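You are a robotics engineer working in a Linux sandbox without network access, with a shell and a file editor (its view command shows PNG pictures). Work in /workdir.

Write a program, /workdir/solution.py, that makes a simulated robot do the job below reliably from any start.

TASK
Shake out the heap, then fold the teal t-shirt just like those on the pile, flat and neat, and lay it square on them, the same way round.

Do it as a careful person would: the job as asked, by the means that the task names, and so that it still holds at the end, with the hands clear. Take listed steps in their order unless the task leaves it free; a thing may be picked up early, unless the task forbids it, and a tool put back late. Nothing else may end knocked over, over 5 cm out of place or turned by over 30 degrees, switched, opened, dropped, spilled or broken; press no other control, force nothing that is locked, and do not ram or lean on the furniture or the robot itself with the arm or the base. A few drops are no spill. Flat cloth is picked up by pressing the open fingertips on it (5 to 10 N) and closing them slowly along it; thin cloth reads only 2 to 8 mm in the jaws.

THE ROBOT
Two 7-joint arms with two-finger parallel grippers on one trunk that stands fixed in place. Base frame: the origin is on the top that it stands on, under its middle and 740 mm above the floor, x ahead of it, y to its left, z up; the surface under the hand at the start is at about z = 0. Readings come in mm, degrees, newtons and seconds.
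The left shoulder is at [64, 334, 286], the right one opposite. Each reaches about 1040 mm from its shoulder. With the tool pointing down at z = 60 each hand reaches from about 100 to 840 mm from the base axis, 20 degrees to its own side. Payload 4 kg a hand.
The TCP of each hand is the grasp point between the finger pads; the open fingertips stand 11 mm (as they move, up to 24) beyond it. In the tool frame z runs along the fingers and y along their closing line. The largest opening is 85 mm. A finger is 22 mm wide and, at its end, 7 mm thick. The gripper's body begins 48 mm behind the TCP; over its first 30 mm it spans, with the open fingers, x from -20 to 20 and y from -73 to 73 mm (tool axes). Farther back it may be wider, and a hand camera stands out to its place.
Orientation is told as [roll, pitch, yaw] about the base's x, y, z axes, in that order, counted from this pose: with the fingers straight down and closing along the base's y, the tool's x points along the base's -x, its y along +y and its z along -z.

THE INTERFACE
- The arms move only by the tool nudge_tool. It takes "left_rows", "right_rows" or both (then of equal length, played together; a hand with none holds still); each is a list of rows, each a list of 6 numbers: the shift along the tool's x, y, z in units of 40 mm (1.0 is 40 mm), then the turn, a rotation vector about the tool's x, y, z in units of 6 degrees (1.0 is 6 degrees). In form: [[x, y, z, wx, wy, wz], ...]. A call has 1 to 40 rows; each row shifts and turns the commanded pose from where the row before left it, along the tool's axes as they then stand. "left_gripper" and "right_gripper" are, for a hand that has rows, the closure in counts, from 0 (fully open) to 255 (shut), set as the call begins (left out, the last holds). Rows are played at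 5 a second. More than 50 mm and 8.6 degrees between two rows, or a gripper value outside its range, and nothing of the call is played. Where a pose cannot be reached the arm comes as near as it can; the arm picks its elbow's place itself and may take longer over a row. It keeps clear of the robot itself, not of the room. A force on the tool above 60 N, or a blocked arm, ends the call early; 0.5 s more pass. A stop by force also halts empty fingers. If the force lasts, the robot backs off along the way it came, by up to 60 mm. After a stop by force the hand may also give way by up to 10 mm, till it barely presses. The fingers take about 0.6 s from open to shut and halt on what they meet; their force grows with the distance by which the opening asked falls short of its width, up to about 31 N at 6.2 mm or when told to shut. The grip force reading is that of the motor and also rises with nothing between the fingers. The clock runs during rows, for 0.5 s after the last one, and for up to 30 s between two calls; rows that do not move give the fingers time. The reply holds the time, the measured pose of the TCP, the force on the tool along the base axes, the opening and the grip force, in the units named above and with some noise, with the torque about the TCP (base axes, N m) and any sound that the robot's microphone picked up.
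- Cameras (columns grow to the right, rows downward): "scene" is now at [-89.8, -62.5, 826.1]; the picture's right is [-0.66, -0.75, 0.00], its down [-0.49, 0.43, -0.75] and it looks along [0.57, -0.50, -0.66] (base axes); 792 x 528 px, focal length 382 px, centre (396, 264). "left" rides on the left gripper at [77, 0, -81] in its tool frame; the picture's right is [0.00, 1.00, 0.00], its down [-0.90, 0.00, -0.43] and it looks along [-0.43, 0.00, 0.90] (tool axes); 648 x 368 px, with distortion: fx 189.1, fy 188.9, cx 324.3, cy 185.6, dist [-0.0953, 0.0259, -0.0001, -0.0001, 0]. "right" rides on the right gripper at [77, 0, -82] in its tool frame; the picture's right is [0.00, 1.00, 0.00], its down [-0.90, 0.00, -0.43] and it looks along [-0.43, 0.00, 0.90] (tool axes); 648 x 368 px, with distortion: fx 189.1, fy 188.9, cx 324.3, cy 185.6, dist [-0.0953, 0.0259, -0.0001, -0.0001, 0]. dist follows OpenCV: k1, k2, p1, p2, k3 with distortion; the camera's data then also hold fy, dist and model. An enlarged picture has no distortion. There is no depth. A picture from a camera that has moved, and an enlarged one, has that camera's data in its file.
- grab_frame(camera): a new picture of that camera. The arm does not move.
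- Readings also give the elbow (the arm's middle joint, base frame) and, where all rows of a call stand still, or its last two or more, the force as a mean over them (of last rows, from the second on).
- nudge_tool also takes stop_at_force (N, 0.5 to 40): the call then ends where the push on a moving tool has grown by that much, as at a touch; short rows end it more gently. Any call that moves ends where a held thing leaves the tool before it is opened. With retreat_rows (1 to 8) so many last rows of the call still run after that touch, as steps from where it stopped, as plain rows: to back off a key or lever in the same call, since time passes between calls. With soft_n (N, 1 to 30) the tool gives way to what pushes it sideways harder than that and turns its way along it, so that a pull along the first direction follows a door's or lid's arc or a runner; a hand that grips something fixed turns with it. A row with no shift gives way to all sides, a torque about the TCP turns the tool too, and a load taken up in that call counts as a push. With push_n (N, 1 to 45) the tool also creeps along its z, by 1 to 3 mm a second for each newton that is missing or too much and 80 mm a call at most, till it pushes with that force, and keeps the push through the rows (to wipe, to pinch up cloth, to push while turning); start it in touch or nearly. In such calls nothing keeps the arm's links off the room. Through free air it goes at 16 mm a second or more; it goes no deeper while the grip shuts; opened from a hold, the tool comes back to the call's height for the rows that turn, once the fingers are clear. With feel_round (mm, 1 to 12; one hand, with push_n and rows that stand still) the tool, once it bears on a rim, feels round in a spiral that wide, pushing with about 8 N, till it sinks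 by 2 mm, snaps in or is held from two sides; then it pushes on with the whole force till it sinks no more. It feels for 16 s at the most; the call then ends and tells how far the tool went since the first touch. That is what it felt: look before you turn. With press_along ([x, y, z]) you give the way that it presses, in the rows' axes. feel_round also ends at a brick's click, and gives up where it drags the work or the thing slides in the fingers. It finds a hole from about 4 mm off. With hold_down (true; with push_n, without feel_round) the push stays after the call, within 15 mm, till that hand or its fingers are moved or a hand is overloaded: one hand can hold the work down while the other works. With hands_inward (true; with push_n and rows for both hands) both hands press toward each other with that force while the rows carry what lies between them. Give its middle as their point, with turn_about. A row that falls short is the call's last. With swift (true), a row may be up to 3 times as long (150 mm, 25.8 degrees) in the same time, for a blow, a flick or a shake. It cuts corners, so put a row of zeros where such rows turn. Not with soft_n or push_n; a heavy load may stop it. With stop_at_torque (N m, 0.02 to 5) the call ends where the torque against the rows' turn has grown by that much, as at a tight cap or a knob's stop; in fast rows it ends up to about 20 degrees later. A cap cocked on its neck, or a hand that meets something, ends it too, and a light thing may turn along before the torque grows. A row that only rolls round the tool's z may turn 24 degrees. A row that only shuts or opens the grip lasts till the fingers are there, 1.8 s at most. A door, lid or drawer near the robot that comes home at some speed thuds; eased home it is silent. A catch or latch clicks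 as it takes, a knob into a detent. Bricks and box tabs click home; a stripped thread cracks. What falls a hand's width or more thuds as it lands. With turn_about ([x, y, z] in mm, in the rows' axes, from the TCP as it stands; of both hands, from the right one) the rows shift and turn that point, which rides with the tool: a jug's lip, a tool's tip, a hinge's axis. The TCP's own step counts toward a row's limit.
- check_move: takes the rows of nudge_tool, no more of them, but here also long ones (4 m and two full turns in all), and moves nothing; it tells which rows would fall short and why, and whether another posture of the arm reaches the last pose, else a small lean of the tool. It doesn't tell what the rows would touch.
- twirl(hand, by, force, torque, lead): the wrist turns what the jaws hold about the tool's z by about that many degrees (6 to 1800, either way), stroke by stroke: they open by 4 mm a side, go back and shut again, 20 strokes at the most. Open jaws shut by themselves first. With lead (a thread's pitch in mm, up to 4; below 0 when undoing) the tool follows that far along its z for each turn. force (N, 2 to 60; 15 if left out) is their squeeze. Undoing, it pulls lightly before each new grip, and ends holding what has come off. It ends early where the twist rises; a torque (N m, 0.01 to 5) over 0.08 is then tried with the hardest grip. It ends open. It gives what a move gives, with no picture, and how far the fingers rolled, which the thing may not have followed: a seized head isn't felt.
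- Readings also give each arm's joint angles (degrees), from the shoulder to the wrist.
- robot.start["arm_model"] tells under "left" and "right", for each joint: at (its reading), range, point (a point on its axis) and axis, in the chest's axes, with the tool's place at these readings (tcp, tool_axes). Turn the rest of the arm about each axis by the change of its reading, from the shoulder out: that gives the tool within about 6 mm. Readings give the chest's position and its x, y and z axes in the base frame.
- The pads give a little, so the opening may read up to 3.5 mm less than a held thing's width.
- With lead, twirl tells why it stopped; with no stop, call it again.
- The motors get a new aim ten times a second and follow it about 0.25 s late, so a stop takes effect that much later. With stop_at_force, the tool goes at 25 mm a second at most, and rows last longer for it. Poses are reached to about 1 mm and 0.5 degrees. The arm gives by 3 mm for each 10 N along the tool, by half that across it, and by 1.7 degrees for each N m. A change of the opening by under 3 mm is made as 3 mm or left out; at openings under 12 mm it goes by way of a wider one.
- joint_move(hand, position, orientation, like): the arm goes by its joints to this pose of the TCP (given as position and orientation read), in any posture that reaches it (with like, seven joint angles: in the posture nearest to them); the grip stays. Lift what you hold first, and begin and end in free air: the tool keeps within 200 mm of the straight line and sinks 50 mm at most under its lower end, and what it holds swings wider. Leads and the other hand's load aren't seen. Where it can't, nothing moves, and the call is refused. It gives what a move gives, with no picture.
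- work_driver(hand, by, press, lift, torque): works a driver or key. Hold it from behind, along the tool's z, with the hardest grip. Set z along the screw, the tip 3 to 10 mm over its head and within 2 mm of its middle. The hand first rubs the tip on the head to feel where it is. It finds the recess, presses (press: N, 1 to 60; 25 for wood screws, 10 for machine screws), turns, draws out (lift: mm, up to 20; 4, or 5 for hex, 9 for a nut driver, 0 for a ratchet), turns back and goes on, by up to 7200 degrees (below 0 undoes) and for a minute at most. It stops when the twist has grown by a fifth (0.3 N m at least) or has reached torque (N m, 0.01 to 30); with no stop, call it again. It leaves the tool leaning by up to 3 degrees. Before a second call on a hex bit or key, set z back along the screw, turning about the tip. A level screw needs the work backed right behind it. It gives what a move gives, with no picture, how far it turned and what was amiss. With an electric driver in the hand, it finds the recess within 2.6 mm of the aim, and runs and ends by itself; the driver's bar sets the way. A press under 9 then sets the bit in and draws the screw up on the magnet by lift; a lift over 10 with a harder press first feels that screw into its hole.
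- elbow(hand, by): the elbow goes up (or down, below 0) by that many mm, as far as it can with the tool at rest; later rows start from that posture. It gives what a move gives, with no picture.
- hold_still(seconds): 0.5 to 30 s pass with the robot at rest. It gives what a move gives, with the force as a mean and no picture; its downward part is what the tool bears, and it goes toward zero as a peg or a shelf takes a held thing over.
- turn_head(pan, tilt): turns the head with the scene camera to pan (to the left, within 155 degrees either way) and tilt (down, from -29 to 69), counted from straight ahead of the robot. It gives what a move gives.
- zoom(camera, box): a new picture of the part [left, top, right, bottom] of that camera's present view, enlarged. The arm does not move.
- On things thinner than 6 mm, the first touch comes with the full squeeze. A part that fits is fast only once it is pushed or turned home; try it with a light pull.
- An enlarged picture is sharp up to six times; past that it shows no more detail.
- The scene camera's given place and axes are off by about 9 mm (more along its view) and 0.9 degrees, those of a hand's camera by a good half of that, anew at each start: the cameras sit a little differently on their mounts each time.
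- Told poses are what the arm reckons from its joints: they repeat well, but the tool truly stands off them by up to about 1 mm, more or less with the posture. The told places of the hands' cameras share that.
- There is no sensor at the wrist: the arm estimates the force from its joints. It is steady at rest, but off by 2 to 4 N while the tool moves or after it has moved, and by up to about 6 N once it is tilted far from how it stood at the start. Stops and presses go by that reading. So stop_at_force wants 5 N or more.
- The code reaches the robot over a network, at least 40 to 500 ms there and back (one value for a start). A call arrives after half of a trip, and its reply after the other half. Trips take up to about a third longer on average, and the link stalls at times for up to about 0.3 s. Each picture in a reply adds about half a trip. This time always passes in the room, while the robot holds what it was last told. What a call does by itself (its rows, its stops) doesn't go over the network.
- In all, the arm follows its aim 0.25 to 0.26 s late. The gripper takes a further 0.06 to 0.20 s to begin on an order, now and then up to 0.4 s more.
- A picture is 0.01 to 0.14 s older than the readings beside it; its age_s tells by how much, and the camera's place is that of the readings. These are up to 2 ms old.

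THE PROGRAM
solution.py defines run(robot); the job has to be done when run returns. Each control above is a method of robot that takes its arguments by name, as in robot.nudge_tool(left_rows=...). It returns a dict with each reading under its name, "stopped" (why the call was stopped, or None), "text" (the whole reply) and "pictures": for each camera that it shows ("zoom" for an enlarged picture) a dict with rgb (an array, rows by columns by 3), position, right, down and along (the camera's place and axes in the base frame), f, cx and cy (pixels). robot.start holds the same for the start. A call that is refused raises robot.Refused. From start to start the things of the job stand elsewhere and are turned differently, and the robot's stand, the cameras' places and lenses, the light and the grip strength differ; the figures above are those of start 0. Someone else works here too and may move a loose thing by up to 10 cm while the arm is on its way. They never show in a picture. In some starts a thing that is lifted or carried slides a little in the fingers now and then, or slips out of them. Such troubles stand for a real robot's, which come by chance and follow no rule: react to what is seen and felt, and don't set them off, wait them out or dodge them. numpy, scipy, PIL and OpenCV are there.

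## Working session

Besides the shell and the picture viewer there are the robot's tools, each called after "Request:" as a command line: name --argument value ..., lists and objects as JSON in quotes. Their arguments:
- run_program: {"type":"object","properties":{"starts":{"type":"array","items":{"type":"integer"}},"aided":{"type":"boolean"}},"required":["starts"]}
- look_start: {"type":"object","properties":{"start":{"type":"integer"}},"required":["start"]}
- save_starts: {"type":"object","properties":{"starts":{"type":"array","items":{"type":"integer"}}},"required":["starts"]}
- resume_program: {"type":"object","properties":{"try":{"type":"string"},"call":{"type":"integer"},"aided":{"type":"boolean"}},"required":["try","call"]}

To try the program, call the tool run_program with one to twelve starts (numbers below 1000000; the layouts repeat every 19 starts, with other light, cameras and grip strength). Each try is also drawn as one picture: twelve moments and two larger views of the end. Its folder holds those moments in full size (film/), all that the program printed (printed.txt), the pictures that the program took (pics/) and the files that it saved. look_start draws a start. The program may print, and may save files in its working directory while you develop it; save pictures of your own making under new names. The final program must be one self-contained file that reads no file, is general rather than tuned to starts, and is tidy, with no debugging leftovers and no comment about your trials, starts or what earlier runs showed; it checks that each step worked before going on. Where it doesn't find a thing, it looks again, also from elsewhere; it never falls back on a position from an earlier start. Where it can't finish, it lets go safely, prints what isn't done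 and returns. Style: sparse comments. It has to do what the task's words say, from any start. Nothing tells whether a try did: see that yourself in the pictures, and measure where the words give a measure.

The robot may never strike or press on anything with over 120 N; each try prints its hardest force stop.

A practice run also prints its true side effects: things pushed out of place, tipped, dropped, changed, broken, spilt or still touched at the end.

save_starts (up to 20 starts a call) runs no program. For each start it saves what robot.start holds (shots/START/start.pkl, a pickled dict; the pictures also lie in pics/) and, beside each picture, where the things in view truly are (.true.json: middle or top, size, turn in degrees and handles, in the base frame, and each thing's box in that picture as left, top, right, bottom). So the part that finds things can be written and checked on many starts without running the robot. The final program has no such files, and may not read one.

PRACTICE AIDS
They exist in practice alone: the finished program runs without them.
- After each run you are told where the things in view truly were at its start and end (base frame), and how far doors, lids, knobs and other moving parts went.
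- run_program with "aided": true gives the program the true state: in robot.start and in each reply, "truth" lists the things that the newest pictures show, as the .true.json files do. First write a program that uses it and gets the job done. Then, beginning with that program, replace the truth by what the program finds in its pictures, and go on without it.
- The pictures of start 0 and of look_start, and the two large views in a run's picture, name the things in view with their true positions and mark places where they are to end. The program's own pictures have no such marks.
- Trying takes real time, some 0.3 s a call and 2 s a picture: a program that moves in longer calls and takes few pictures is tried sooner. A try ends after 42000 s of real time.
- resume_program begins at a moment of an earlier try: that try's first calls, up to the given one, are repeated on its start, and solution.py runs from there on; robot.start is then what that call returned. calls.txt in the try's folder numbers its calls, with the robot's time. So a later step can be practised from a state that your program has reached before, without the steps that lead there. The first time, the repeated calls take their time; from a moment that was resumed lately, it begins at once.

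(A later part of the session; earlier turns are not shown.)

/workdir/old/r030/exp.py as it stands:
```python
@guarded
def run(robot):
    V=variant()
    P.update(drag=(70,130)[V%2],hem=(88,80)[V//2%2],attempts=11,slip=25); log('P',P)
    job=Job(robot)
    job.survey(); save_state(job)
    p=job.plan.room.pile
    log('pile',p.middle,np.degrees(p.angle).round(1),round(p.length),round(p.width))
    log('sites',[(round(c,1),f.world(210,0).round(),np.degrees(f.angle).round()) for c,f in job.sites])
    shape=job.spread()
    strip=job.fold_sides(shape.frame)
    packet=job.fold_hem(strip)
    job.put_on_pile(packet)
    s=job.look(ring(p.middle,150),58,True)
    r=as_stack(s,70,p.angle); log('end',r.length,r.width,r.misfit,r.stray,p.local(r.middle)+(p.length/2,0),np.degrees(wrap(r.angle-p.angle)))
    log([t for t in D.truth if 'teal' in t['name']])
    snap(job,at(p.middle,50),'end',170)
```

```bash
cd /workdir && ls && wc -l src/*.py exp.py dbg.py solution.py && cat mk.sh && cat exp.py
```

```text
__pycache__
dbg.py
ed.py
en.py
exp.py
fin.py
fm.py
kin0.py
lay.py
lg.sh
lib0.py
lk.py
mk.sh
offl.py
old
pics
piles.pkl
pk.py
rd.py
rooms.pkl
runs
seq.sh
sf.py
sheet.py
shots
sites.pkl
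sites_old.pkl
sn.py
solution.py
sp.py
src
st.py
start0
t1.py
t2.py
t3.py
t4.py
t5.py
t6.py
t7.py
t8.py
t9.py
t_c.py
t_hem.py
t_pile.py
t_pol.py
t_put.py
t_side.py
t_sites.py
t_why.py
v
vis.py
   199 src/a_kin.py
   376 src/b_plan.py
   208 src/c_see.py
   269 src/d_moves.py
   218 src/e_rig.py
   151 src/f_shape.py
   410 src/g_job.py
    18 exp.py
   112 dbg.py
  1961 solution.py
  3922 total
#!/bin/bash
cd /workdir; rm -f /tmp/claim_* v/a.png; cat src/[a-y]_*.py dbg.py exp.py > solution.py; python3 -m py_compile solution.py; date
_survey=Job.survey
def survey(self):
    _survey(self); save_state(self); log('sites',[(round(float(c),1),*f.world(210,0).round().tolist(),int(np.degrees(f.angle))) for c,f in self.sites],'pile',self.plan.room.pile.length,self.plan.room.pile.width)
Job.survey=survey
_faults=Job.faults
def faults(self):
    r=_faults(self); t=shirt_truth(); p=self.plan.room.pile; F=Frame(p.middle,p.angle)
    if t:
        o=np.array(t['own_corners']+[t['neck']])
        _print('LAID look',D.n,F.local(np.array(t['corners'])).round().astype(int).tolist(),'neck',F.local(o[4]).round(),'top',t['top_z'],r)
    return r
Job.faults=faults
_bb=Rig.bring_back
def bring_back(self,plan):
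    log('  BRINGBACK',self.nearest(plan)); return _bb(self,plan)
Rig.bring_back=bring_back
ROUNDS=4
run=guarded(run)
```

```bash
cd /workdir && cat src/g_job.py
```

```text
PILE_HEIGHT = 42.0
HEM_HALF = 73.0
ROUGH = (60, 35, 9)
ROUNDS, TIME_LIMIT = 12, 6000.0


class Job:
    def __init__(self, robot):
        self.rig = Rig(robot)
        self.plan = self.rig.plan
        self.mounts = {camera: np.zeros(6) for camera in ("scene",) + HANDS}
        self.wood, self.close_views = {}, []
        self.sites = self.size = self.sight = self.wide = None
        self.grace = 0

    def view(self, camera, picture=None):
        picture = picture or self.rig.call("grab_frame", camera=camera)["pictures"][camera]
        return View(picture, camera, self.mounts, robot_balls(self.plan.arms, {h: self.rig.joints(h) for h in HANDS}, camera))

    def learn_wood(self, view):
        grid = Grid(view.frame()[0], 600, 6.0)
        rgb, seen = view.top(grid)
        tint, where = tints(rgb), seen & (self.plan.room.inside(grid.xy) > 20)
        if where.sum() > 500:
            self.wood[view.camera] = wood_tint(tint, where)
        return self.wood[view.camera]

    def look_round(self):
        """Finds the table with the head's camera; the head turns back only as far as the walls leave room."""
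        def glance(pan):
            self.rig.call("turn_head", pan=pan, tilt=62)
            return self.view("scene")

        views = [self.view("scene", self.rig.robot.start["pictures"]["scene"])] + [glance(pan) for pan in (-70, 0, 70)]
        room = find_table(views)
        for side in (1, -1):
            pans = side * np.arange(70, 146, 5)
            front = heading(np.radians(pans))
            free = np.minimum(*[room.from_wall(HEAD[:2] + 105 * front + s * 45 * left_of(front)) for s in (1, -1)]) > 20
            far = pans[max(np.cumprod(free).sum() - 1, 0)]
            if abs(far) > 100:
                views.append(glance(int(far)))
        self.rig.call("turn_head", pan=0, tilt=62)
        return views

    def teal_places(self, views):
        grid = Grid((0, 0), 1100, 6.0)
        teal = sum(is_teal(tints(v.top(grid, 20)[0]), self.learn_wood(v)) for v in views) * (self.plan.room.inside(grid.xy) > 0) > 0
        _, _, stats, centres = cv2.connectedComponentsWithStats(cv2.morphologyEx(teal.astype(np.uint8), cv2.MORPH_OPEN, disc(1)))
        return [grid.origin + grid.cell * c[::-1] for s, c in zip(stats[1:], centres[1:]) if s[cv2.CC_STAT_AREA] * grid.cell ** 2 > 3000]

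    def overlook(self, points, hands=HANDS):
        """Brings a hand's camera over the points; gives its picture."""
        rig, points = self.rig, at(points, 0)
        for cost, q, eye, hand in sorted((self.plan.viewpoint(h, rig.joints(h), points) + (h,) for h in hands), key=lambda o: o[0]):
            other = OTHER[hand]
            try:
                rig.arrange({hand: q, other: self.plan.aside(other, rig.joints(other), self.plan.arms[hand].balls(q)[None], (eye, points))})
            except Failed:
                continue
            return self.view(hand)
        raise Failed("no camera could be brought over the table")

    def enlarge(self, view, points):
        uv, (h, w) = view.project(points), view.rgb.shape[:2]
        low, high = np.maximum(uv.min(0) - 14, 0), np.minimum(uv.max(0) + 14, (w, h))
        box = [int(c) for c in np.r_[low, high]]
        return self.view(view.camera, self.rig.call("zoom", camera=view.camera, box=box)["pictures"]["zoom"])

    def look(self, points, z, pile=False, hands=HANDS):
        """The shirt (or the pile), expected within the points, from above."""
        for _ in range(3):
            wide = self.overlook(points, hands)
            wood, middle = self.learn_wood(wide), points.mean(0)
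            rough = Sight(wide, wood, self.plan.room, middle, z, middle if pile else None, 600, 4.0)
            points = dense(rough.outline, 40)
            if norm(rough.middle - wide.frame()[0][:2]) < 230 and rough.blind.mean() < 0.1:
                break
        self.wide, close = wide, self.enlarge(wide, at(rough.outline, z))
        self.close_views.append(close)
        return Sight(close, wood, self.plan.room, rough.middle, z, rough.middle if pile else None)

    def spots(self):
        """Places round the robot to look at for what is not found."""
        return [p for p in ring(np.zeros(2), 430)[::2] if self.plan.room.inside(p) > 50]

    def seek(self, middle, reach, z, pile=False):
        for place in [middle] + sorted(self.spots(), key=lambda p: norm(p - middle)):
            with contextlib.suppress(LookupError, Failed):
                return self.look(ring(place, reach), z, pile)
        raise Lost("the pile was not found" if pile else "the shirt was not found")

    def teal_things(self, views):
        sights = []
        for spot in [None] + self.spots():
            if spot is not None:
                with contextlib.suppress(Failed):
                    views.append(self.overlook(ring(spot, 200)))
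            for place in self.teal_places(views):
                with contextlib.suppress(LookupError, Failed):
                    if all(s.inset(place) < -40 for s in sights):
                        sight = self.look(ring(place, 150), PILE_HEIGHT, True)
                        sights += [sight] * all(s.inset(sight.middle) < 0 for s in sights)
            if len(sights) > 1:
                return sights
        raise Failed("the heap and the pile were not both found")

    def survey(self):
        views = self.look_round()
        self.plan.room = find_table(views)
        calibrate(views, self.plan.room, self.mounts)
        self.plan.room = room = find_table(views)
        sights = self.teal_things(views)
        fits = [as_stack(s, PILE_HEIGHT) for s in sights]
        order = np.argsort([fit.misfit + 10 * (s.inked < 1000) for s, fit in zip(sights, fits)])
        room.pile, heap = fits[order[0]], sights[order[1]]
        self.sites = best_sites(self.plan, heap.middle)
        bare = self.sites[0][1].world(200, 0)
        for hand in HANDS:
            with contextlib.suppress(Failed):
                wide = self.overlook(ring(bare, 200), [hand])
                self.learn_wood(wide)
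                self.close_views.append(self.enlarge(wide, at(ring(bare, 260), 0)))
        calibrate(views + self.close_views, room, self.mounts)
        self.find_pile()
        self.size = np.array([room.pile.length + 2, room.pile.width + 8])
        self.find(heap.middle, 150, 15)

    def find_pile(self):
        """Looks where the pile is now; a sight that is not of the pile alone is passed over."""
        room = self.plan.room
        for _ in range(2):
            pile = as_stack(self.seek(room.pile.middle, 150, PILE_HEIGHT, True), PILE_HEIGHT)
            if max(abs(pile.length - room.pile.length), abs(pile.width - room.pile.width)) < 25:
                room.pile = pile
                return

    def pile_left(self):
        """Whether the last wide picture shows bare table where the pile was."""
        pile, grid = self.plan.room.pile, Grid(self.plan.room.pile.middle, 160, 4.0)
        rgb, seen = self.wide.top(grid, pile.height)
        there = seen & (pile.distance(grid.xy) < -12)
        return (is_wood(tints(rgb), self.wood[self.wide.camera]) & there).sum() * grid.cell ** 2 > 2500

    def find(self, middle, reach=260, z=8):
        self.sight = self.seek(middle, reach, z)
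        if self.pile_left():
            before = self.plan.room.pile.middle
            self.find_pile()
            if norm(self.plan.room.pile.middle - before) > 15:
                self.sites = best_sites(self.plan, middle)
                self.sight = self.seek(middle, reach, z)

    def choose(self, options):
        """The best plan among options (cost, goals) that the arms can follow, or None."""
        return best_of(self.plan, sorted(options, key=lambda o: o[0]))

    def easiest(self, ways, latitudes=LATITUDES):
        """The best plan for one of the ways, with the hands turned no more than is needed."""
        plans = (self.choose([(0.3 * float(self.plan.strain(goals)), loosened(goals, play)) for goals in 2 * ways]) for play in latitudes)
        return next(filter(None, plans), None)

    def connect(self, ways, drop):
        """The best plan that joins one of the ways (cost, first keys, last keys) through the air."""
        ways = sorted(ways, key=lambda w: w[0] + 0.5 * float(self.plan.strain(w[1]) + self.plan.strain(w[2])) + wringing(*w[1:]))
        return self.choose([(cost + 0.3 * strain, goals) for cost, start, end in ways[:5] for strain, goals in bridges(self.plan, start, end, drop)])

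    def carry(self, ways, drop, jaws):
        """Takes the shirt along one of the ways and looks at it again. False if there is no way."""
        plan = self.connect(ways, drop)
        if plan:
            last = len(next(iter(ways[0][2].values())))
            done = self.rig.perform(plan, jaws, -last)
            self.find(np.mean([s.tips[-6:-2, :2] for s in plan.values()], (0, 1)) if done else self.sight.middle)
        return bool(plan)

    def trail(self, holds=None):
        """Lifts the shirt by a tip (or one of the holds: cost, key, way on), shakes it and trails it out on the table."""
        plan, ways = self.plan, []
        holds = holds or [(12 * share, Key(at(point + 16 * inward, 0), bearing(inward) + np.pi / 2, ROUGH), 34 * inward) for point, inward, share in self.sight.tips()]
        for hand in HANDS:
            lines = trail_lines(plan, hand, self.sites[0][1])
            for merit, key, way in holds:
                start = {hand: taking(key) + [Key(key.tip + at(way, 330), key.yaw, FREE, 300.0)]}
                ways += [(cost + merit + plan.rng.random(), start, {hand: trailing(line)}) for cost, line in lines]
        return self.carry(ways, 500, 45)

    def stretch(self):
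        """Lifts the shirt by two far tips and lays it down between them."""
        tips = self.sight.tips()
        a, b = min(itertools.product(tips, tips), key=lambda t: 10 * (t[0][2] + t[1][2]) - norm(t[0][0] - t[1][0]) / 40)
        span, across = norm(a[0] - b[0]) - 30, bearing(a[0] - b[0]) + np.pi / 2
        if span < 340:
            return False
        keys, ways = [Key(at(p + 16 * inward, 0), bearing(inward) + np.pi / 2, ROUGH) for p, inward, _ in (a, b)], []
        for pair in PAIRS:
            for cost, place in spread_places(self.plan, pair, span, self.sites[0][1]):
                ways += [(cost, {h: taking(k) + [Key(at(k.tip, 260), across + np.pi * round((k.yaw - across) / np.pi), LOOSE, 300.0)] for h, k in zip(hands, keys)},
                          both(pair, lambda s: spreading(place, s, span))) for hands in PAIRS]
        return self.carry(ways, 350, 45)

    def hang(self, frame, grips, flip):
        """Lifts the shirt by two points (u, v) of its frame, so that it hangs out, and lays it on a site, turned over or not."""
        way = left_of(grips[1] - grips[0])
        edge = Frame(grips.mean(0), bearing(way * np.sign(way @ ((230, 0) - grips[0]))))
        hold, mirror = frame.moved(*edge.origin, edge.angle), -1 if flip else 1
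        span, drop = norm(way) + 3, edge.local(Pattern.EDGE)[:, 0].max() + 12
        points = dict(zip(np.sign(edge.local(grips)[:, 1]), frame.world(*grips.T)))
        landing = (Pattern.EDGE[::8] + 60 * heading(edge.angle)) * (1, mirror)
        starts = [min((both(pair, lambda s: lifting(hold, points[s], s, span, drop, reach)) for reach in (120, 0.62 * drop)), key=self.plan.strain) for pair in PAIRS]
        ways = []
        for cost, site in self.sites:
            place = site.moved(edge.origin[0], mirror * edge.origin[1], mirror * edge.angle)
            ways += [(0.5 * (cost + crowding(self.plan, site, landing, -80, 10, 10)), start,
                      both(pair[::mirror], lambda s: laying(place, s, span, drop, 40 if flip else 5))) for pair, start in zip(PAIRS, starts)]
        return self.carry(ways, drop, 34)

    def edges(self, shape):
        """The edges that the shirt can be taken by, each with two grips (u, v): a side, "hem" or "shoulders"."""
        frame, found, hems = shape.frame, {}, []
        for s in (1, -1):
            (corner, hem), (_, sleeve) = self.sight.corners(frame, s)
            if norm(corner - OUTLINE[1] * (1, s)) < 50:
                hems.append(hem)
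                if norm(hem - sleeve) > 220:
                    found[s] = np.array([hem, sleeve])
        if len(hems) == 2:
            found["hem"] = np.array(hems)
        if shape.flaw(lambda u, v: (u > 372) & (abs(v) > 90)) < 25:
            found["shoulders"] = frame.local(np.array([self.sight.grip(frame.world(385, 135 * s), -heading(frame.angle), 14) for s in (1, -1)]))
        return found

    def rehang(self, shape, tried):
        """Hangs the shirt by the edge that leaves its flaws free to fall out."""
        flap, rumpled = shape.flaw(lambda u, v: u > 400) > 20, shape.flaw(lambda u, v: u < 230) > 22
        by_side = any(edge in (1, -1) for edge, _ in tried[-1:])
        costs = {s: 0.02 * min(shape.flaw(lambda u, v: v * s > 120), 80) + 2 * flap + 2.5 * (rumpled and by_side) for s in (1, -1)}
        costs.update(hem=1.0 if flap else 4.0, shoulders=1.5 + 4 * flap + 3 * (not rumpled))
        options = [(costs[edge] + 2.0 * (flip != shape.face_up) + 0.5 * flip + 1.2 * tried[-3:].count((edge, shape.face_up)), edge, grips, flip)
                   for edge, grips in self.edges(shape).items() for flip in (False, True)]
        for _, edge, grips, flip in sorted(options, key=lambda o: o[0]):
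            log(' try edge', {'hem': 2, 'shoulders': 3}.get(edge, edge), 'flip', flip)
            if self.hang(shape.frame, grips, flip):
                tried.append((edge, shape.face_up))
                return True
        return False

    def free_sleeve(self, shape):
        """Hangs the shirt by one side if the other sleeve is tucked in and the arms can do it."""
        edges = self.edges(shape)
        return any(s in edges and shape.tucked(-s) and self.hang(shape.frame, edges[s], False) for s in (1, -1))

    def foldable(self, frame):
        """Whether the shirt has room where it lies and the arms can fold and lift it there."""
        if crowding(self.plan, frame, HULL, -5, 10, 0) > 1:
            return False
        pile = self.plan.room.pile
        return (self.easiest([both(pair, lambda s: hem_folding(frame, s)) for pair in PAIRS], LATITUDES[:2])
                and self.connect([(0, *turning_over(pair, frame.moved(200), pile.fold, pile.height)) for pair in PAIRS] * 2, 230))

    def spread(self):
        """Shakes the shirt out till it lies flat, face down, where it can be folded."""
        tried, last, touch_ups = [], None, 2
        for _ in range(24):
            shape = Pattern(self.sight) if self.sight.area > 75000 else None
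            if shape and shape.match > 0.38:
                if last and not shape.face_up and shape.untidiness(max(len(tried) - 3, 0)) < 1:
                    if touch_ups and self.free_sleeve(shape):
                        touch_ups -= 1
                        continue
                    if self.foldable(shape.frame):
                        return shape
                if self.rehang(shape, tried):
                    last = self.rehang
                    continue
            moves = [self.stretch, self.trail] if last not in (None, self.stretch) else [self.trail, self.stretch]
            last = next((move for move in moves if move()), None)
        raise Spoilt("the shirt could not be spread out flat")

    def turn_in(self, frame, side, corners, height):
        """Folds corners (u, v, where v is to end) over, with both hands if the arms allow it, else only the first."""
        keys = [side_folding(frame, side, *corner, height) for corner in corners]
        alone = side_folding(frame, side, *np.subtract(corners[0], (0, 0, 20)), height)
        for options in ([dict(zip(pair, keys)) for pair in PAIRS if len(keys) == 2], [{h: alone} for h in HANDS]):
            plan = self.easiest(options)
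            if plan:
                return self.rig.perform(plan)
        raise Spoilt("a side is out of reach")

    def fold_sides(self, frame):
        """Folds both sides in, a little further at the hem, which will lie hidden. Gives the strip."""
        line = half = np.array([HEM_HALF, self.size[1] / 2])
        known = Pattern.EDGE[Pattern.EDGE[:, 1] < 60]
        for side, height in ((1, 10), (-1, 20)):
            for attempt in range(5):
                corners = []
                for (point, (u, v)), limit, flat, bend in zip(self.sight.corners(frame, side), line, (142, 232), (26, 42)):
                    if side * point[1] > limit + 28:
                        slack = (flat - side * v) / 2 if abs(flat - side * v) < 30 else 0
                        corners.append((u, side * v, 2 * limit + bend - side * v - slack))
                if not corners or attempt == 4:
                    break
                self.turn_in(frame, side, corners, height)
                self.find(frame.world(210, 0))
                frame = self.sight.fit(frame, known)
            got = np.array([self.sight.side(frame, side, *zone) for zone in ((20, 130), (230, 360))])
            log('side', side, 'line', line, 'got', got, 'moves', attempt)
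            if corners or (np.abs(got - line - (3, 0)) > (21, 14)).any():
                raise Spoilt("a side did not fold straight")
            line = half - (got - half - (3, 0)) / 2 - (0, 2)
            known = np.vstack([known[known[:, 1] > -60], dense(np.stack([(75, 295), got], -1))])
        return as_stack(self.sight, 20, frame.angle)

    def fold_hem(self, strip):
        """Folds the hem up toward the collar."""
        sides = [self.sight.side(strip.fold, s, 10, 70) for s in (1, -1)]
        hem, end = strip.fold.moved(0, (sides[0] - sides[1]) / 2), 2 * (strip.length - self.size[0]) - 56
        log('strip', strip.length, strip.width, strip.misfit, strip.stray, 'sides', sides, 'end', end)
        plan = self.easiest([both(pair, lambda s: hem_folding(hem, s, max(sum(sides) - 44, 105), end)) for pair in PAIRS])
        if not plan:
            raise Spoilt("the hem is out of reach")
        return self.rig.perform(plan)

    def find_packet(self, middle, angle):
        """The folded shirt, which lies face down."""
        self.find(middle, 200, 18)
        packet = as_stack(self.sight, 35, angle)
        log('packet', packet.length, packet.width, packet.misfit, packet.stray)
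        if (np.abs((packet.length - 2, packet.width + 6) - self.size) > np.add((10, 15), self.grace)).any() or packet.stray > 11 + self.grace:
            raise Spoilt("the shirt did not fold up neatly")
        return packet

    def put_on_pile(self, packet):
        """Lifts the folded shirt by its fold and lays it on the pile, face up. True if all went as planned."""
        self.find_pile()
        pile = self.plan.room.pile
        goal = pile.fold.moved((pile.length - packet.length) / 2 + 10)
        for attempt in range(3):
            plan = self.connect([(0, *turning_over(pair, packet.fold, goal, pile.height)) for pair in PAIRS] * 2, 230)
            if plan:
                return self.rig.perform(plan, 44, -6, or_back=True)
        raise Spoilt("the pile is out of reach")

    def fold_and_lay(self):
        strip = self.fold_sides(self.spread().frame)
        self.fold_hem(strip)
        for attempt in range(3):
            if self.put_on_pile(self.find_packet(strip.world(-110, 0), strip.angle)):
                return
        raise Spoilt("the folded shirt could not be lifted")

    def faults(self):
        """What is amiss with the shirt on the pile."""
        pile = self.plan.room.pile
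        top, frame = self.seek(pile.middle, 150, pile.height + 16, True), Frame(pile.middle, pile.angle)
        if top.inset(pile.middle) < 40 or not top.inked:
            return ["it does not lie face up on the pile"]
        (u, v), ink = frame.local(top.outline).T, frame.local(top.grid.xy[top.ink]).mean(0)
        bulges = [out.max() - np.median(out[(out > 0) & (np.abs(along) < 65)]) for out, along in ((v, u), (-v, u), (-u, v))]
        log('final L %.0f W %.0f u %.0f %.0f v %.0f %.0f' % (np.ptp(u), np.ptp(v), u.min(), u.max(), v.min(), v.max()), 'bulges', np.array(bulges), 'ink %.2f' % (top.inked / pile.inked), ink, 'pile', pile.ink)
        over = {"it is larger than those on the pile": max(np.ptp(u) - pile.length - 2, np.ptp(v) - pile.width) - 23,
                "it is not square on the pile": max(np.abs(u).max() - pile.length / 2, np.abs(v).max() - pile.width / 2) - 20,
                "something sticks out": max(bulges) - 10,
                "it lies askew": 2 * (abs(np.degrees(top.slant(pile.angle))) - 6),
                "its collar is not in the middle": abs(ink[1] - pile.ink[1]) - 16,
                "its collar does not lie on that of the pile": pile.ink[0] + 1 - ink[0],
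                "its front is not smooth": 100 * (0.65 - top.inked / pile.inked)}
        return [what for what, by in over.items() if by > self.grace]

    def take_back(self):
        """Lifts the shirt off the pile and trails it out on the table."""
        pile = self.plan.room.pile
        for u in (-50, -110, -170):
            point = at(pile.world(u, 0), pile.height + 4)
            with contextlib.suppress(Lost):
                if self.trail([(0, Key(point, pile.angle + turn, ROUGH), np.zeros(2)) for turn in (0, np.pi / 2)]):
                    return self.find_pile()
        raise Lost("the shirt could not be taken up again")

    def work(self):
        """Does the job, anew as long as the result is not neat. Gives what is left amiss."""
        self.survey()
        for turn in itertools.count(1):
            self.grace, laid = max(turn - 4, 0), True
            try:
                self.fold_and_lay()
                faults = self.faults()
                log('FAULTS', faults)
            except Spoilt as spoilt:
                log('SPOILT', spoilt)
                faults, laid = [str(spoilt)], False
            except Lost as lost:
                log('LOST')
                faults = [str(lost)]
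            if not faults or turn == ROUNDS or self.rig.now["time_s"] > TIME_LIMIT:
                return faults
            if laid:
                self.take_back()


def run(robot):
    job = Job(robot)
    try:
        faults = job.work()
    except (Failed, robot.Refused) as failure:
        faults = [str(failure)]
        job.rig.release()
    print("Not done: " + "; ".join(faults) if faults else "The shirt lies folded on the pile.")
```

```bash
cd /workdir && cat src/d_moves.py src/e_rig.py
```

```text
LENGTH, WIDTH, SLEEVE = 420.0, 314.0, np.array([320.0, 249.0])
OUTLINE = np.array([(0, 0), (0, 156), (253, 160), (245, 201), SLEEVE, (378, 150), (402, 100), (424, 50), (415, 20), (414, 0)], float)
PAIRS = (HANDS, HANDS[::-1])
CARRY = (10, 60, 35)
LATITUDES = ((0, 0, 0), (30, 45, 9), (60, 45, 9), (85, 55, 9))
BEARABLE_FAULT = 1.0
FOLD_SPAN = 115.0


def both(pair, keys):
    """Goals from keys(side): the pair's first hand works on the side v > 0."""
    return {hand: keys(side) for hand, side in zip(pair, (1, -1))}


def loosened(goals, play):
    """The goals with at least that much play wherever they have some."""
    return {h: [Key(k.tip, k.yaw, k.play and tuple(np.maximum(k.play, play)), k.speed, k.twist) for k in keys] for h, keys in goals.items()}


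def above(key, rise=100.0):
    return Key(key.tip + rise * UP, key.yaw)


def taking(key):
    return [above(key), key]


def leaving(key, way):
    """Keys that let go at key and stroke the pinched cloth flat along way."""
    end = Key(key.tip + at(way, 0), key.yaw, None, 80.0)
    return [key, end, above(end)]


def folding(start, end, yaw, height):
    """Keys that take an edge at start and turn it over to end."""
    keys = []
    for t, play in zip(np.linspace(0, np.pi, 7), (PINCH, None, None, CARRY, None, None, PINCH)):
        z = 0.4 * norm(end - start) * np.sin(t) + height * t / np.pi
        keys.append(Key(at(start + (end - start) * (1 - np.cos(t)) / 2, z), yaw, play))
    return [above(keys[0])] + keys[:-1] + leaving(keys[-1], 45 * unit(end - start))


def laying(place, side, span, drop, stroke=5):
    """Keys that lay down what hangs by drop from two points; they end astride the place, with the cloth along its u."""
    v = side * span / 2
    return ([place.key(drop + 70, v, drop + 10, LOOSE), place.key(0.62 * drop, v, 0.5 * drop, LOOSE), place.key(70, v, 45)]
            + leaving(place.key(0, v, 8, SET_DOWN), -stroke * heading(place.angle)))


def lifting(hold, point, side, span, drop, reach):
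    u, v = hold.local(point)
    return taking(hold.key(u, v, -1, (25, 35, 9))) + [hold.key(u + 15, v, 90), hold.key(reach, side * span / 2, 0.9 * drop, LOOSE, 300.0)]


def hem_laying(site, side):
    return laying(site.moved(12), side, WIDTH - 30, LENGTH)


def shoulder_laying(site, side):
    return laying(site.moved(370, 0, np.pi), side, 270, 380)


def trailing(line):
    shakes = [line.key(u, 0, z, None, 520.0) for u, z in ((70, 440), (-50, 500), (70, 440), (-50, 500))]
    return [line.key(0, 0, 500, FREE)] + shakes + [line.key(20, 0, 440, LOOSE), line.key(280, 0, 190, LOOSE, 300.0), line.key(440, 0, 50)] + leaving(line.key(510, 0, 15, SET_DOWN), 30 * heading(line.angle))


def spreading(place, side, span):
    v = side * span / 2
    return [place.key(330, v, 400, LOOSE), place.key(400, v, 320), place.key(280, v, 210, LOOSE), place.key(110, v, 70)] + leaving(place.key(0, v, 12, (60, 50, 30)), -30 * heading(place.angle))


def side_folding(frame, side, u, v, end, height):
    return folding(frame.world(u, side * v), frame.world(u, side * end), frame.angle + np.pi * (side < 0), height)


def hem_folding(hem, side, span=105, end=355):
    v = side * span / 2
    return [hem.key(12, v + 15 * side, 100)] + folding(hem.world(12, v), hem.world(end, v), hem.angle + np.pi / 2, 22)[1:]


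def picking_up(fold, side):
    v = side * FOLD_SPAN / 2
    return [fold.key(8, v + 15 * side, 100), fold.key(8, v, 0, PINCH), fold.key(40, v, 110), fold.key(150, v, 300, LOOSE)]


def putting_down(fold, side, floor):
    """Keys that lay a folded shirt down; the grips are twisted inward till it lands, or its flaps would roll open."""
    v = side * FOLD_SPAN / 2
    return [fold.key(260, v, floor + 250, (25, 8, 50), 230.0, 20 * side), fold.key(135, v, floor + 120, (20, 5, 35), 150.0, 20 * side),
            fold.key(45, v, floor + 45, None, 130.0), fold.key(6, v, floor + 16, (15, 10, 25), 100.0, 5 * side),
            fold.key(-6, v, floor + 45, None, 80.0), fold.key(-10, v, floor + 115)]


def turning_over(pair, fold, goal, floor):
    """The two ends of the way of a folded shirt that is taken at its fold and laid on its other face."""
    return both(pair, lambda s: picking_up(fold, s)), both(pair[::-1], lambda s: putting_down(goal, s, floor))


def dense(points, step=8.0):
    along = np.r_[0, np.cumsum(norm(np.diff(points, axis=0)))]
    return np.stack([np.interp(np.arange(0, along[-1], step), along, c) for c in points.T], -1)


def mirrored(half):
    return np.vstack([half, half[-2::-1] * (1, -1)])


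HULL = dense(mirrored(OUTLINE[[0, 1, 4, 6, 7, 9]]), 35)


def crowding(plan, frame, points, edge=15.0, pile=25.0, robot=15.0):
    """How badly points (u, v) of a batch of frames come too near the table's edge, the pile or the robot's feet."""
    u, v = np.asarray(points, float).T
    xy = Frame(frame.origin[..., None, :], frame.angle[..., None]).world(u, v)
    return (excess(edge - plan.room.inside(xy), 15) + excess(pile - plan.room.from_pile(xy), 15) + excess(robot - plan.from_robot(xy), 15)).max(-1)


def patch(u0, u1, v):
    return [(a, b) for a in np.linspace(u0, u1, int((u1 - u0) / 55) + 2) for b in np.linspace(-v, v, int(v / 27) + 2)]


FOOTPRINT = np.vstack([HULL, mirrored(OUTLINE), patch(0, 410, 150)])


def search(plan, cost, low, high, count=6, size=1500):
    """A few well-spread points between low and high where cost (of a batch) is small."""
    low, high = np.array(low, float), np.array(high, float)
    x = plan.rng.random((size, len(low)))
    for noise in (0.05, 0.025, 0.012, 0.005, None):
        c = cost(low + x * (high - low))
        seeds = []
        for i in np.argsort(c):
            if not seeds or np.abs(x[seeds] - x[i]).max(-1).min() > 0.06:
                seeds.append(i)
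                if len(seeds) >= (count if noise is None else 4 * count):
                    break
        if noise is None:
            return [(c[i], low + x[i] * (high - low)) for i in seeds]
        x = np.vstack([x[seeds], np.clip(np.repeat(x[seeds], size // (8 * count), 0) + plan.rng.normal(0, noise, (len(seeds) * (size // (8 * count)), len(low))), 0, 1)])


def brushing(plan, goals, drop):
    """How badly cloth that hangs drop mm from the tips comes near the robot or leaves the table."""
    lines = [steps([3] * (len(keys) - 1)) @ np.stack(np.broadcast_arrays(*[k.tip for k in keys]), -2) for keys in goals.values()]
    tips = np.concatenate([lines[0] * t + lines[-1] * (1 - t) for t in np.linspace(0, 1, 4 * len(lines) - 3)], -2)
    xy, top = tips[..., :2], tips[..., 2]
    post = [np.stack([POST[1, 0] / POST[1, 2] * np.maximum(z, 0), 0 * z], -1) for z in (top, top - drop)]
    near = np.min([segment_distance(xy, *post) - 30] + [norm(xy - arm.shoulder[:2]) - 55 for arm in plan.arms.values()], 0)
    return (excess(70 - near, 40) + excess(40 - plan.room.inside(xy), 80)).max(-1)


def bridge(starts, ends, x, long_way=False):
    """Joins two sets of keys by a bow; x holds its bulge (x, y, z) and extra turn at the middle."""
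    a, b = np.array([k[-1].tip for k in starts.values()]), np.array([ends[h][0].tip for h in starts])
    da, db = a[0] - a[-1], b[0] - b[-1]
    turn = wrap(bearing(db) - bearing(da))
    turn -= 2 * np.pi * np.sign(turn) * long_way
    goals = {}
    for h, side in zip(starts, (0.5, -0.5)):
        first, last = starts[h][-1].yaw, ends[h][0].yaw
        fix = np.pi * round((first + turn - last) / np.pi)
        keys = []
        for t in (0.25, 0.5, 0.75):
            bow = 4 * t * (1 - t)
            line = at(heading(bearing(da) + t * turn + bow * x[..., 3]) * (norm(da) * (1 - t) + norm(db) * t), 0)
            play = (LOOSE if len(starts) == 2 else FREE) if t == 0.5 or abs(turn) > 1.5 else None
            keys.append(Key(a.mean(0) * (1 - t) + b.mean(0) * t + bow * x[..., :3] + side * line, first + t * (last + fix - first) + bow * x[..., 3], play, 300.0))
        goals[h] = starts[h] + keys + [Key(k.tip, k.yaw + fix, k.play, k.speed, k.twist * np.cos(fix)) for k in ends[h]]
    return goals


def bridges(plan, starts, ends, drop, count=2):
    """The most promising ways from the keys starts to the keys ends, with their strain."""
    inner = {h: [Key(k[-1].tip, k[-1].yaw, LOOSE)] for h, k in starts.items()}, {h: [Key(k[0].tip, k[0].yaw, LOOSE)] for h, k in ends.items()}
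    found = []
    for long_way in (False, True)[:len(starts)]:
        def cost(x):
            goals = bridge(*inner, x, long_way)
            return plan.strain(goals) + brushing(plan, goals, drop) + norm(x / (300, 300, 150, 1.2)) ** 2 + 2 * long_way
        found += [(c, bridge(starts, ends, x, long_way)) for c, x in search(plan, cost, (-500, -500, 0, -1), (500, 500, 120, 1), count, 200)]
    return sorted(found, key=lambda f: f[0])[:count]


def best_of(plan, options, enough=1.0, rounds=5):
    """Solves options (extra cost, goals) in their order till one is good enough. None if the arms can follow none."""
    best = None
    for extra, goals in options:
        if best and best.total < extra:
            continue
        solved = plan.solve(goals, rounds=rounds)
        solved.total = solved.cost + extra
        if solved.fault == 0 and (best is None or solved.total < best.total) and plan.foresee(solved) < BEARABLE_FAULT:
            best = solved
        if best and best.total < extra + enough:
            break
    return best


def ring(middle, radius):
    return middle[:2] + radius * heading(np.arange(12) * np.pi / 6)


def wringing(starts, ends):
    """Cost of how far the cloth is carried and turned between two sets of keys."""
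    a, b = np.array([k[-1].tip for k in starts.values()]), np.array([ends[h][0].tip for h in starts])
    return float(norm(a.mean(0) - b.mean(0)) / 600 + excess(abs(wrap(bearing(a[0] - a[-1]) - bearing(b[0] - b[-1]))) - 0.8, 1.0))


def frames(plan, cost, middle, reach, count=3, size=900):
    """Frames within reach of middle where cost (of a batch of frames) is small."""
    found = search(plan, lambda x: cost(Frame(x[:, :2], x[:, 2])), np.r_[middle - reach, -3.3], np.r_[middle + reach, 3.3], count, size)
    return [(c, Frame(x[:2], x[2])) for c, x in found]


def easiest(plan, keys):
    return np.min([plan.strain(both(pair, keys)) for pair in PAIRS], 0)


def trail_lines(plan, hand, site):
    def cost(middle):
        line = middle.moved(-280)
        ends = easiest(plan, lambda s: taking(line.key(280 + 240 * s, 0, 0, PINCH)))
        return (crowding(plan, line, patch(20, 550, 50), 60, 60, 50) + 0.5 * plan.strain({hand: trailing(line)}) + ends
                + brushing(plan, {hand: trailing(line)[:6]}, 500) + (norm(middle.origin - site.world(210, 0)) / 250) ** 2)
    return [(c, f.moved(-280)) for c, f in frames(plan, cost, site.world(210, 0), 400, 2)]


def spread_places(plan, pair, span, site):
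    def cost(middle):
        place = middle.moved(-160)
        goals = both(pair, lambda s: spreading(place, s, span))
        hem = easiest(plan, lambda s: taking(place.key(280, 140 * s, 0, PINCH)))
        return (crowding(plan, place, patch(0, 60, span / 2 + 15) + patch(60, 340, 170), 40, 45, 35) + 0.5 * plan.strain(goals) + hem
                + 0.3 * brushing(plan, goals, 300) + (norm(middle.origin - site.world(210, 0)) / 250) ** 2)
    return [(c, f.moved(-160)) for c, f in frames(plan, cost, site.world(210, 0), 400, 2)]


def site_cost(plan, middle, heap):
    """A quick guess at how bad a batch of frames (at the shirt's middle) is for folding."""
    site, pile, foot = middle.moved(-210), plan.room.pile, POST_FOOT.mean(0)
    sides = sum(np.min([plan.strain({h: side_folding(site, s, u, v, 215 - v, 10)}) for h in HANDS], 0) for s in (1, -1) for u, v in (SLEEVE, (20, 145)))
    across = sum(excess(min(norm(p - foot), 220) - segment_distance(foot, middle.origin, p), 80) for p in (pile.middle, heap))
    return (crowding(plan, site, FOOTPRINT, 22, 40, 30) + 0.1 * crowding(plan, site, patch(-70, 0, 150) + patch(420, 490, 150), -120, 0, 0) + across
            + 0.4 * (sum(easiest(plan, lambda s: keys(site, s)) for keys in (hem_laying, shoulder_laying, hem_folding)) + sides)
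            + easiest(plan, lambda s: picking_up(middle, s)) + excess(np.abs(wrap(pile.angle - site.angle - np.pi)) - 1.2, 1.5))


def best_sites(plan, heap):
    """Places to fold the shirt at, with their cost, that all later steps can be done from."""
    pile, sites = plan.room.pile, []
    for _ in range(4):
        for c, middle in frames(plan, lambda f: site_cost(plan, f, heap), np.zeros(2), 850, 16, 8000):
            site = middle.moved(-210)
            known = any(norm(site.origin - s.origin) < 60 and abs(wrap(site.angle - s.angle)) < 0.3 for _, s in sites)
            if len(sites) == 5 or c > 25 or known or (sites and norm(middle.origin - sites[0][1].world(210, 0)) > 400):
                continue
            tasks = [[(0.1 * strain, goals) for p in PAIRS for strain, goals in bridges(plan, *turning_over(p, site.moved(200), pile.fold, pile.height), 230)]]
            tasks += [[(0, both(p, lambda s: keys(site, s))) for p in PAIRS] for keys in (shoulder_laying, hem_folding)]
            plans = list(itertools.takewhile(bool, (best_of(plan, sorted(t, key=lambda o: float(plan.strain(o[1])))) for t in tasks)))
            if len(plans) == len(tasks):
                sites.append((c + sum(p.total for p in plans), site))
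        if len(sites) > 1:
            break
    if not sites:
        raise Failed("there is no room to fold the shirt")
    return sorted(sites, key=lambda s: s[0])


class Rig:
    """The robot, with the poses that its hands were last told."""

    def __init__(self, robot):
        self.robot = robot
        self.plan = Planner(robot.start)
        self.now = robot.start
        self.told = {h: self.pose(h) for h in HANDS}

    def pose(self, hand):
        return np.array(self.now[hand + "_position"], float), attitude(np.radians(self.now[hand + "_orientation"])[::-1])

    def joints(self, hand):
        return np.radians(self.now[hand + "_joint angles"])

    def tip(self, hand):
        return self.told[hand][0] + finger_offset(self.told[hand][1])

    def holds(self, hand):
        return 0.6 < self.now[hand + "_opening"] < 30

    def balls(self, hand):
        return self.plan.arms[hand].balls(self.joints(hand))

    def call(self, name, **arguments):
        reply = getattr(self.robot, name)(**arguments)
        if "left_position" in reply:
            self.now = reply
        return reply

    def rows(self, hand, p, R):
        p, R = np.vstack([self.told[hand][0], p]), np.concatenate([self.told[hand][1][None], R])
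        back = np.swapaxes(R[:-1], -1, -2)
        return np.hstack([(back @ np.diff(p, axis=0)[..., None])[..., 0] / 40, np.degrees(rotvec(back @ R[1:])) / 6])

    def play(self, poses, jaws=None, **options):
        """Plays poses (per hand, one a row). True if all were reached."""
        for i in range(0, len(next(iter(poses.values()))[0]), 40):
            part = {h: (p[i:i + 40], R[i:i + 40]) for h, (p, R) in poses.items()}
            rows = {h: self.rows(h, *part[h]) for h in part}
            arguments = {h + "_rows": r.round(5).tolist() for h, r in rows.items()}
            if any(norm(r[:, :3]).max() > 1.24 or norm(r[:, 3:]).max() > 1.42 for r in rows.values()):
                arguments["swift"] = True
            if jaws is not None:
                arguments.update({h + "_gripper": int(np.clip(round(255 - jaws * 3), 0, 255)) for h in part})
            reached = not self.call("nudge_tool", **arguments, **options)["stopped"]
            for h, (p, R) in part.items():
                here, axes = self.pose(h)
                reached = reached and norm(here - p[-1]) < 15 and norm(rotvec(axes.T @ R[-1])) < 0.1
                self.told[h] = (p[-1], R[-1])
            if not reached:
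                self.told.update({h: self.pose(h) for h in part})
                return False
        return True

    def sweep(self, ways, speed=230.0, **options):
        """Goes through finely spaced poses, with the hands in step."""
        spin_rate = np.clip(np.asarray(speed) / 28, 8, 16)
        times = np.max([np.maximum(norm(np.diff(p, axis=0)) * 5 / speed, np.degrees(norm(rotvec(np.swapaxes(R[:-1], -1, -2) @ R[1:]))) / spin_rate)
                        for p, R in ways.values()], 0)
        times = np.r_[0, np.cumsum(times + 1e-6)]
        n = int(np.ceil(times[-1]))
        s = np.interp(np.arange(1, n + 1) / n * times[-1], times, np.arange(len(times)))
        i = np.minimum(s.astype(int), len(times) - 2)
        f = (s - i)[:, None]
        return self.play({h: (p[i] * (1 - f) + p[i + 1] * f, R[i] @ rotmat(f * rotvec(np.swapaxes(R[i], -1, -2) @ R[i + 1])))
                          for h, (p, R) in ways.items()}, **options)

    def glide(self, goals, speed=230.0, **options):
        """Leads the fingertips through points; goals holds per hand the points and their attitudes (or None)."""
        ways = {}
        for h, (tips, angles) in goals.items():
            tips, first = np.atleast_2d(tips), attitude_of(self.told[h][1])
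            angles = np.tile(first, (len(tips), 1)) if angles is None else np.atleast_2d(angles)
            first[0] = angles[0, 0] + wrap(first[0] - angles[0, 0])
            along = steps([10] * len(tips))
            R = attitude(along @ np.vstack([first, angles]))
            ways[h] = along @ np.vstack([self.tip(h), tips]) - finger_offset(R), R
        return self.sweep(ways, np.repeat(np.broadcast_to(speed, len(tips)), 10), **options)

    def jaws(self, hands, opening, rows=3):
        creep = np.outer(np.arange(1, rows + 1) * 0.4, UP)
        return self.play({h: (self.told[h][0] + creep, np.tile(self.told[h][1], (rows, 1, 1))) for h in hands}, jaws=opening)

    def travel(self, hand, goal):
        """Takes a hand through free air to the posture goal."""
        arm = self.plan.arms[hand]
        for _ in range(2):
            stops = self.plan.route(hand, self.joints(hand), goal, self.balls(OTHER[hand]))
            for q in [] if stops is None else stops:
                p, R = arm.forward(q)[:2]
                try:
                    self.call("joint_move", hand=hand, position=p.tolist(), like=np.degrees(q).tolist(),
                              orientation=np.degrees(attitude_of(R))[::-1].tolist())
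                except self.robot.Refused:
                    break
                finally:
                    self.told[hand] = self.pose(hand)
                if np.degrees(np.abs(self.joints(hand) - q).max()) > 20:
                    break
            if np.degrees(np.abs(self.joints(hand) - goal).max()) <= 20 and norm(self.told[hand][0] - arm.forward(goal)[0]) < 15:
                return True
        return False

    def arrange(self, goals):
        """Takes the arms to their postures one by one; one makes way where the other is held up."""
        arms = self.plan.arms
        there = {h: np.abs(self.joints(h) - q).max() < 0.01 for h, q in goals.items()}
        for attempt in range(5):
            for h in sorted(goals, key=lambda h: -gap_between(arms[h].balls(goals[h]), self.balls(OTHER[h]))):
                there[h] = there[h] or self.travel(h, goals[h])
            if all(there.values()):
                return
            held_up = [h for h in goals if not there[h]][attempt % 2 - 1 if not any(there.values()) else 0]
            mover = held_up if attempt in (1, 3) else OTHER[held_up]
            other = OTHER[mover]
            between = self.joints(other) + np.linspace(0, 1, 8)[:, None] * (goals[other] - self.joints(other))
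            if self.travel(mover, self.plan.aside(mover, self.joints(mover), arms[other].balls(between), must=True)):
                there[mover] = False
        raise Failed("the arms found no way")

    def get_ready(self, plan):
        goals = {h: s.way[0] for h, s in plan.items()}
        for h, s in plan.items():
            if OTHER[h] not in goals:
                goals[OTHER[h]] = self.plan.aside(OTHER[h], self.joints(OTHER[h]), self.plan.arms[h].balls(s.way))
        self.arrange(goals)

    def pinch(self, plan, jaws):
        """Sets the fingers down at the second key and shuts them; an empty hand tries once more, further into the cloth."""
        try:
            self.get_ready(plan)
        except Failed:
            return False
        hands = list(plan)
        for deeper in (0, 9):
            tips = {h: plan[h].tips[1] + at(deeper * heading(plan[h].keys[1].yaw - np.pi / 2), -deeper / 6) for h in hands}
            if not self.glide({h: (tips[h] + 30 * UP, plan[h].angles[1]) for h in hands}, 120.0, jaws=jaws + deeper):
                break
            self.glide({h: (tips[h], plan[h].angles[1]) for h in hands}, 40.0)
            self.jaws(hands, 0)
            hands = [h for h in plan if not self.holds(h)]
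            if not hands:
                return True
        self.let_go(plan, jaws)
        return False

    def follow(self, plan):
        return self.glide({h: (s.tips, s.angles) for h, s in plan.items()}, [k.speed for k in next(iter(plan.values())).keys])

    def nearest(self, plan):
        return int(sum(norm(s.tips - self.tip(h)) for h, s in plan.items()).argmin())

    def lead(self, plan):
        """Carries on from the first key through the others, with one hand too. False if the arms are held up."""
        first, held = 1, sum(map(self.holds, plan))
        while held and not self.follow(plan.part(first, None)):
            before, held = held, sum(map(self.holds, plan))
            if held >= before:
                return False
            first += self.nearest(plan.part(first, -1)) + 1 if first < plan.size - 1 else 0
        return True

    def revise(self, plan):
        """The plan from here on, made anew if the elbows have drifted so that it would hit something; None if there is none."""
        still, joints = self.balls(OTHER[next(iter(plan))]), {h: self.joints(h) for h in plan}
        begin = {h: (joints[h], attitude_of(self.told[h][1]), s.lean) for h, s in plan.items()}
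        goals = {h: [Key(self.tip(h), s.keys[0].yaw, FREE)] + s.keys[1:] for h, s in plan.items()}
        on_way = all(norm(s.tips[0] - self.tip(h)) < 25 for h, s in plan.items())
        fault = self.plan.foresee(plan, joints, still) if on_way else np.inf
        for _ in range(3):
            if fault > 0:
                other = self.plan.solve(goals, begin, still)
                plan, fault = min((plan, fault), (other, self.plan.foresee(other, joints, still)), key=lambda o: o[1])
                log('  revise', on_way, fault)
        return plan if fault < 2 * BEARABLE_FAULT else None

    def let_go(self, plan, opening=26):
        """Opens the fingers and draws them back, by the plan's last two keys if they are near them."""
        self.jaws(plan, opening)
        if all(norm(s.tips[-3] - self.tip(h)) < 20 for h, s in plan.items()) and self.follow(plan.part(-2, None)):
            return
        self.glide({h: (at(self.tip(h), max(self.tip(h)[2] + 1, 120)), None) for h in plan})

    def release(self):
        """Opens both hands and raises them clear of the table."""
        for h in HANDS:
            with contextlib.suppress(self.robot.Refused):
                self.jaws([h], 60)
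                self.glide({h: (at(self.tip(h), max(self.tip(h)[2] + 1, 150)), None)})

    def bring_back(self, plan):
        """Takes what is held back to the plan's first key, as far as the arms can, and lets go."""
        here = self.nearest(plan.part(-2))
        back = self.revise(plan.part(here, None, -1)) if here else None
        if back:
            self.lead(back)
        self.let_go(plan)

    def perform(self, plan, jaws=34, pause=0, or_back=False):
        """Pinches at the second key, carries to the last but two and lets go. True if all went as planned.

        The way on is checked at the pinch and at the key pause; with or_back, a slip before that key ends the move too.
        """
        if not self.pinch(plan, jaws):
            return False
        whole = rest = plan.part(1, None)
        for stop in [pause] * bool(pause) + [-3]:
            rest = self.revise(rest)
            if not rest or (or_back and not all(map(self.holds, plan))) or not self.lead(rest.part(stop + 1)):
                self.bring_back(whole)
                return False
            rest = rest.part(stop, None)
        done = all(map(self.holds, plan))
        self.let_go(rest)
        return done
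```

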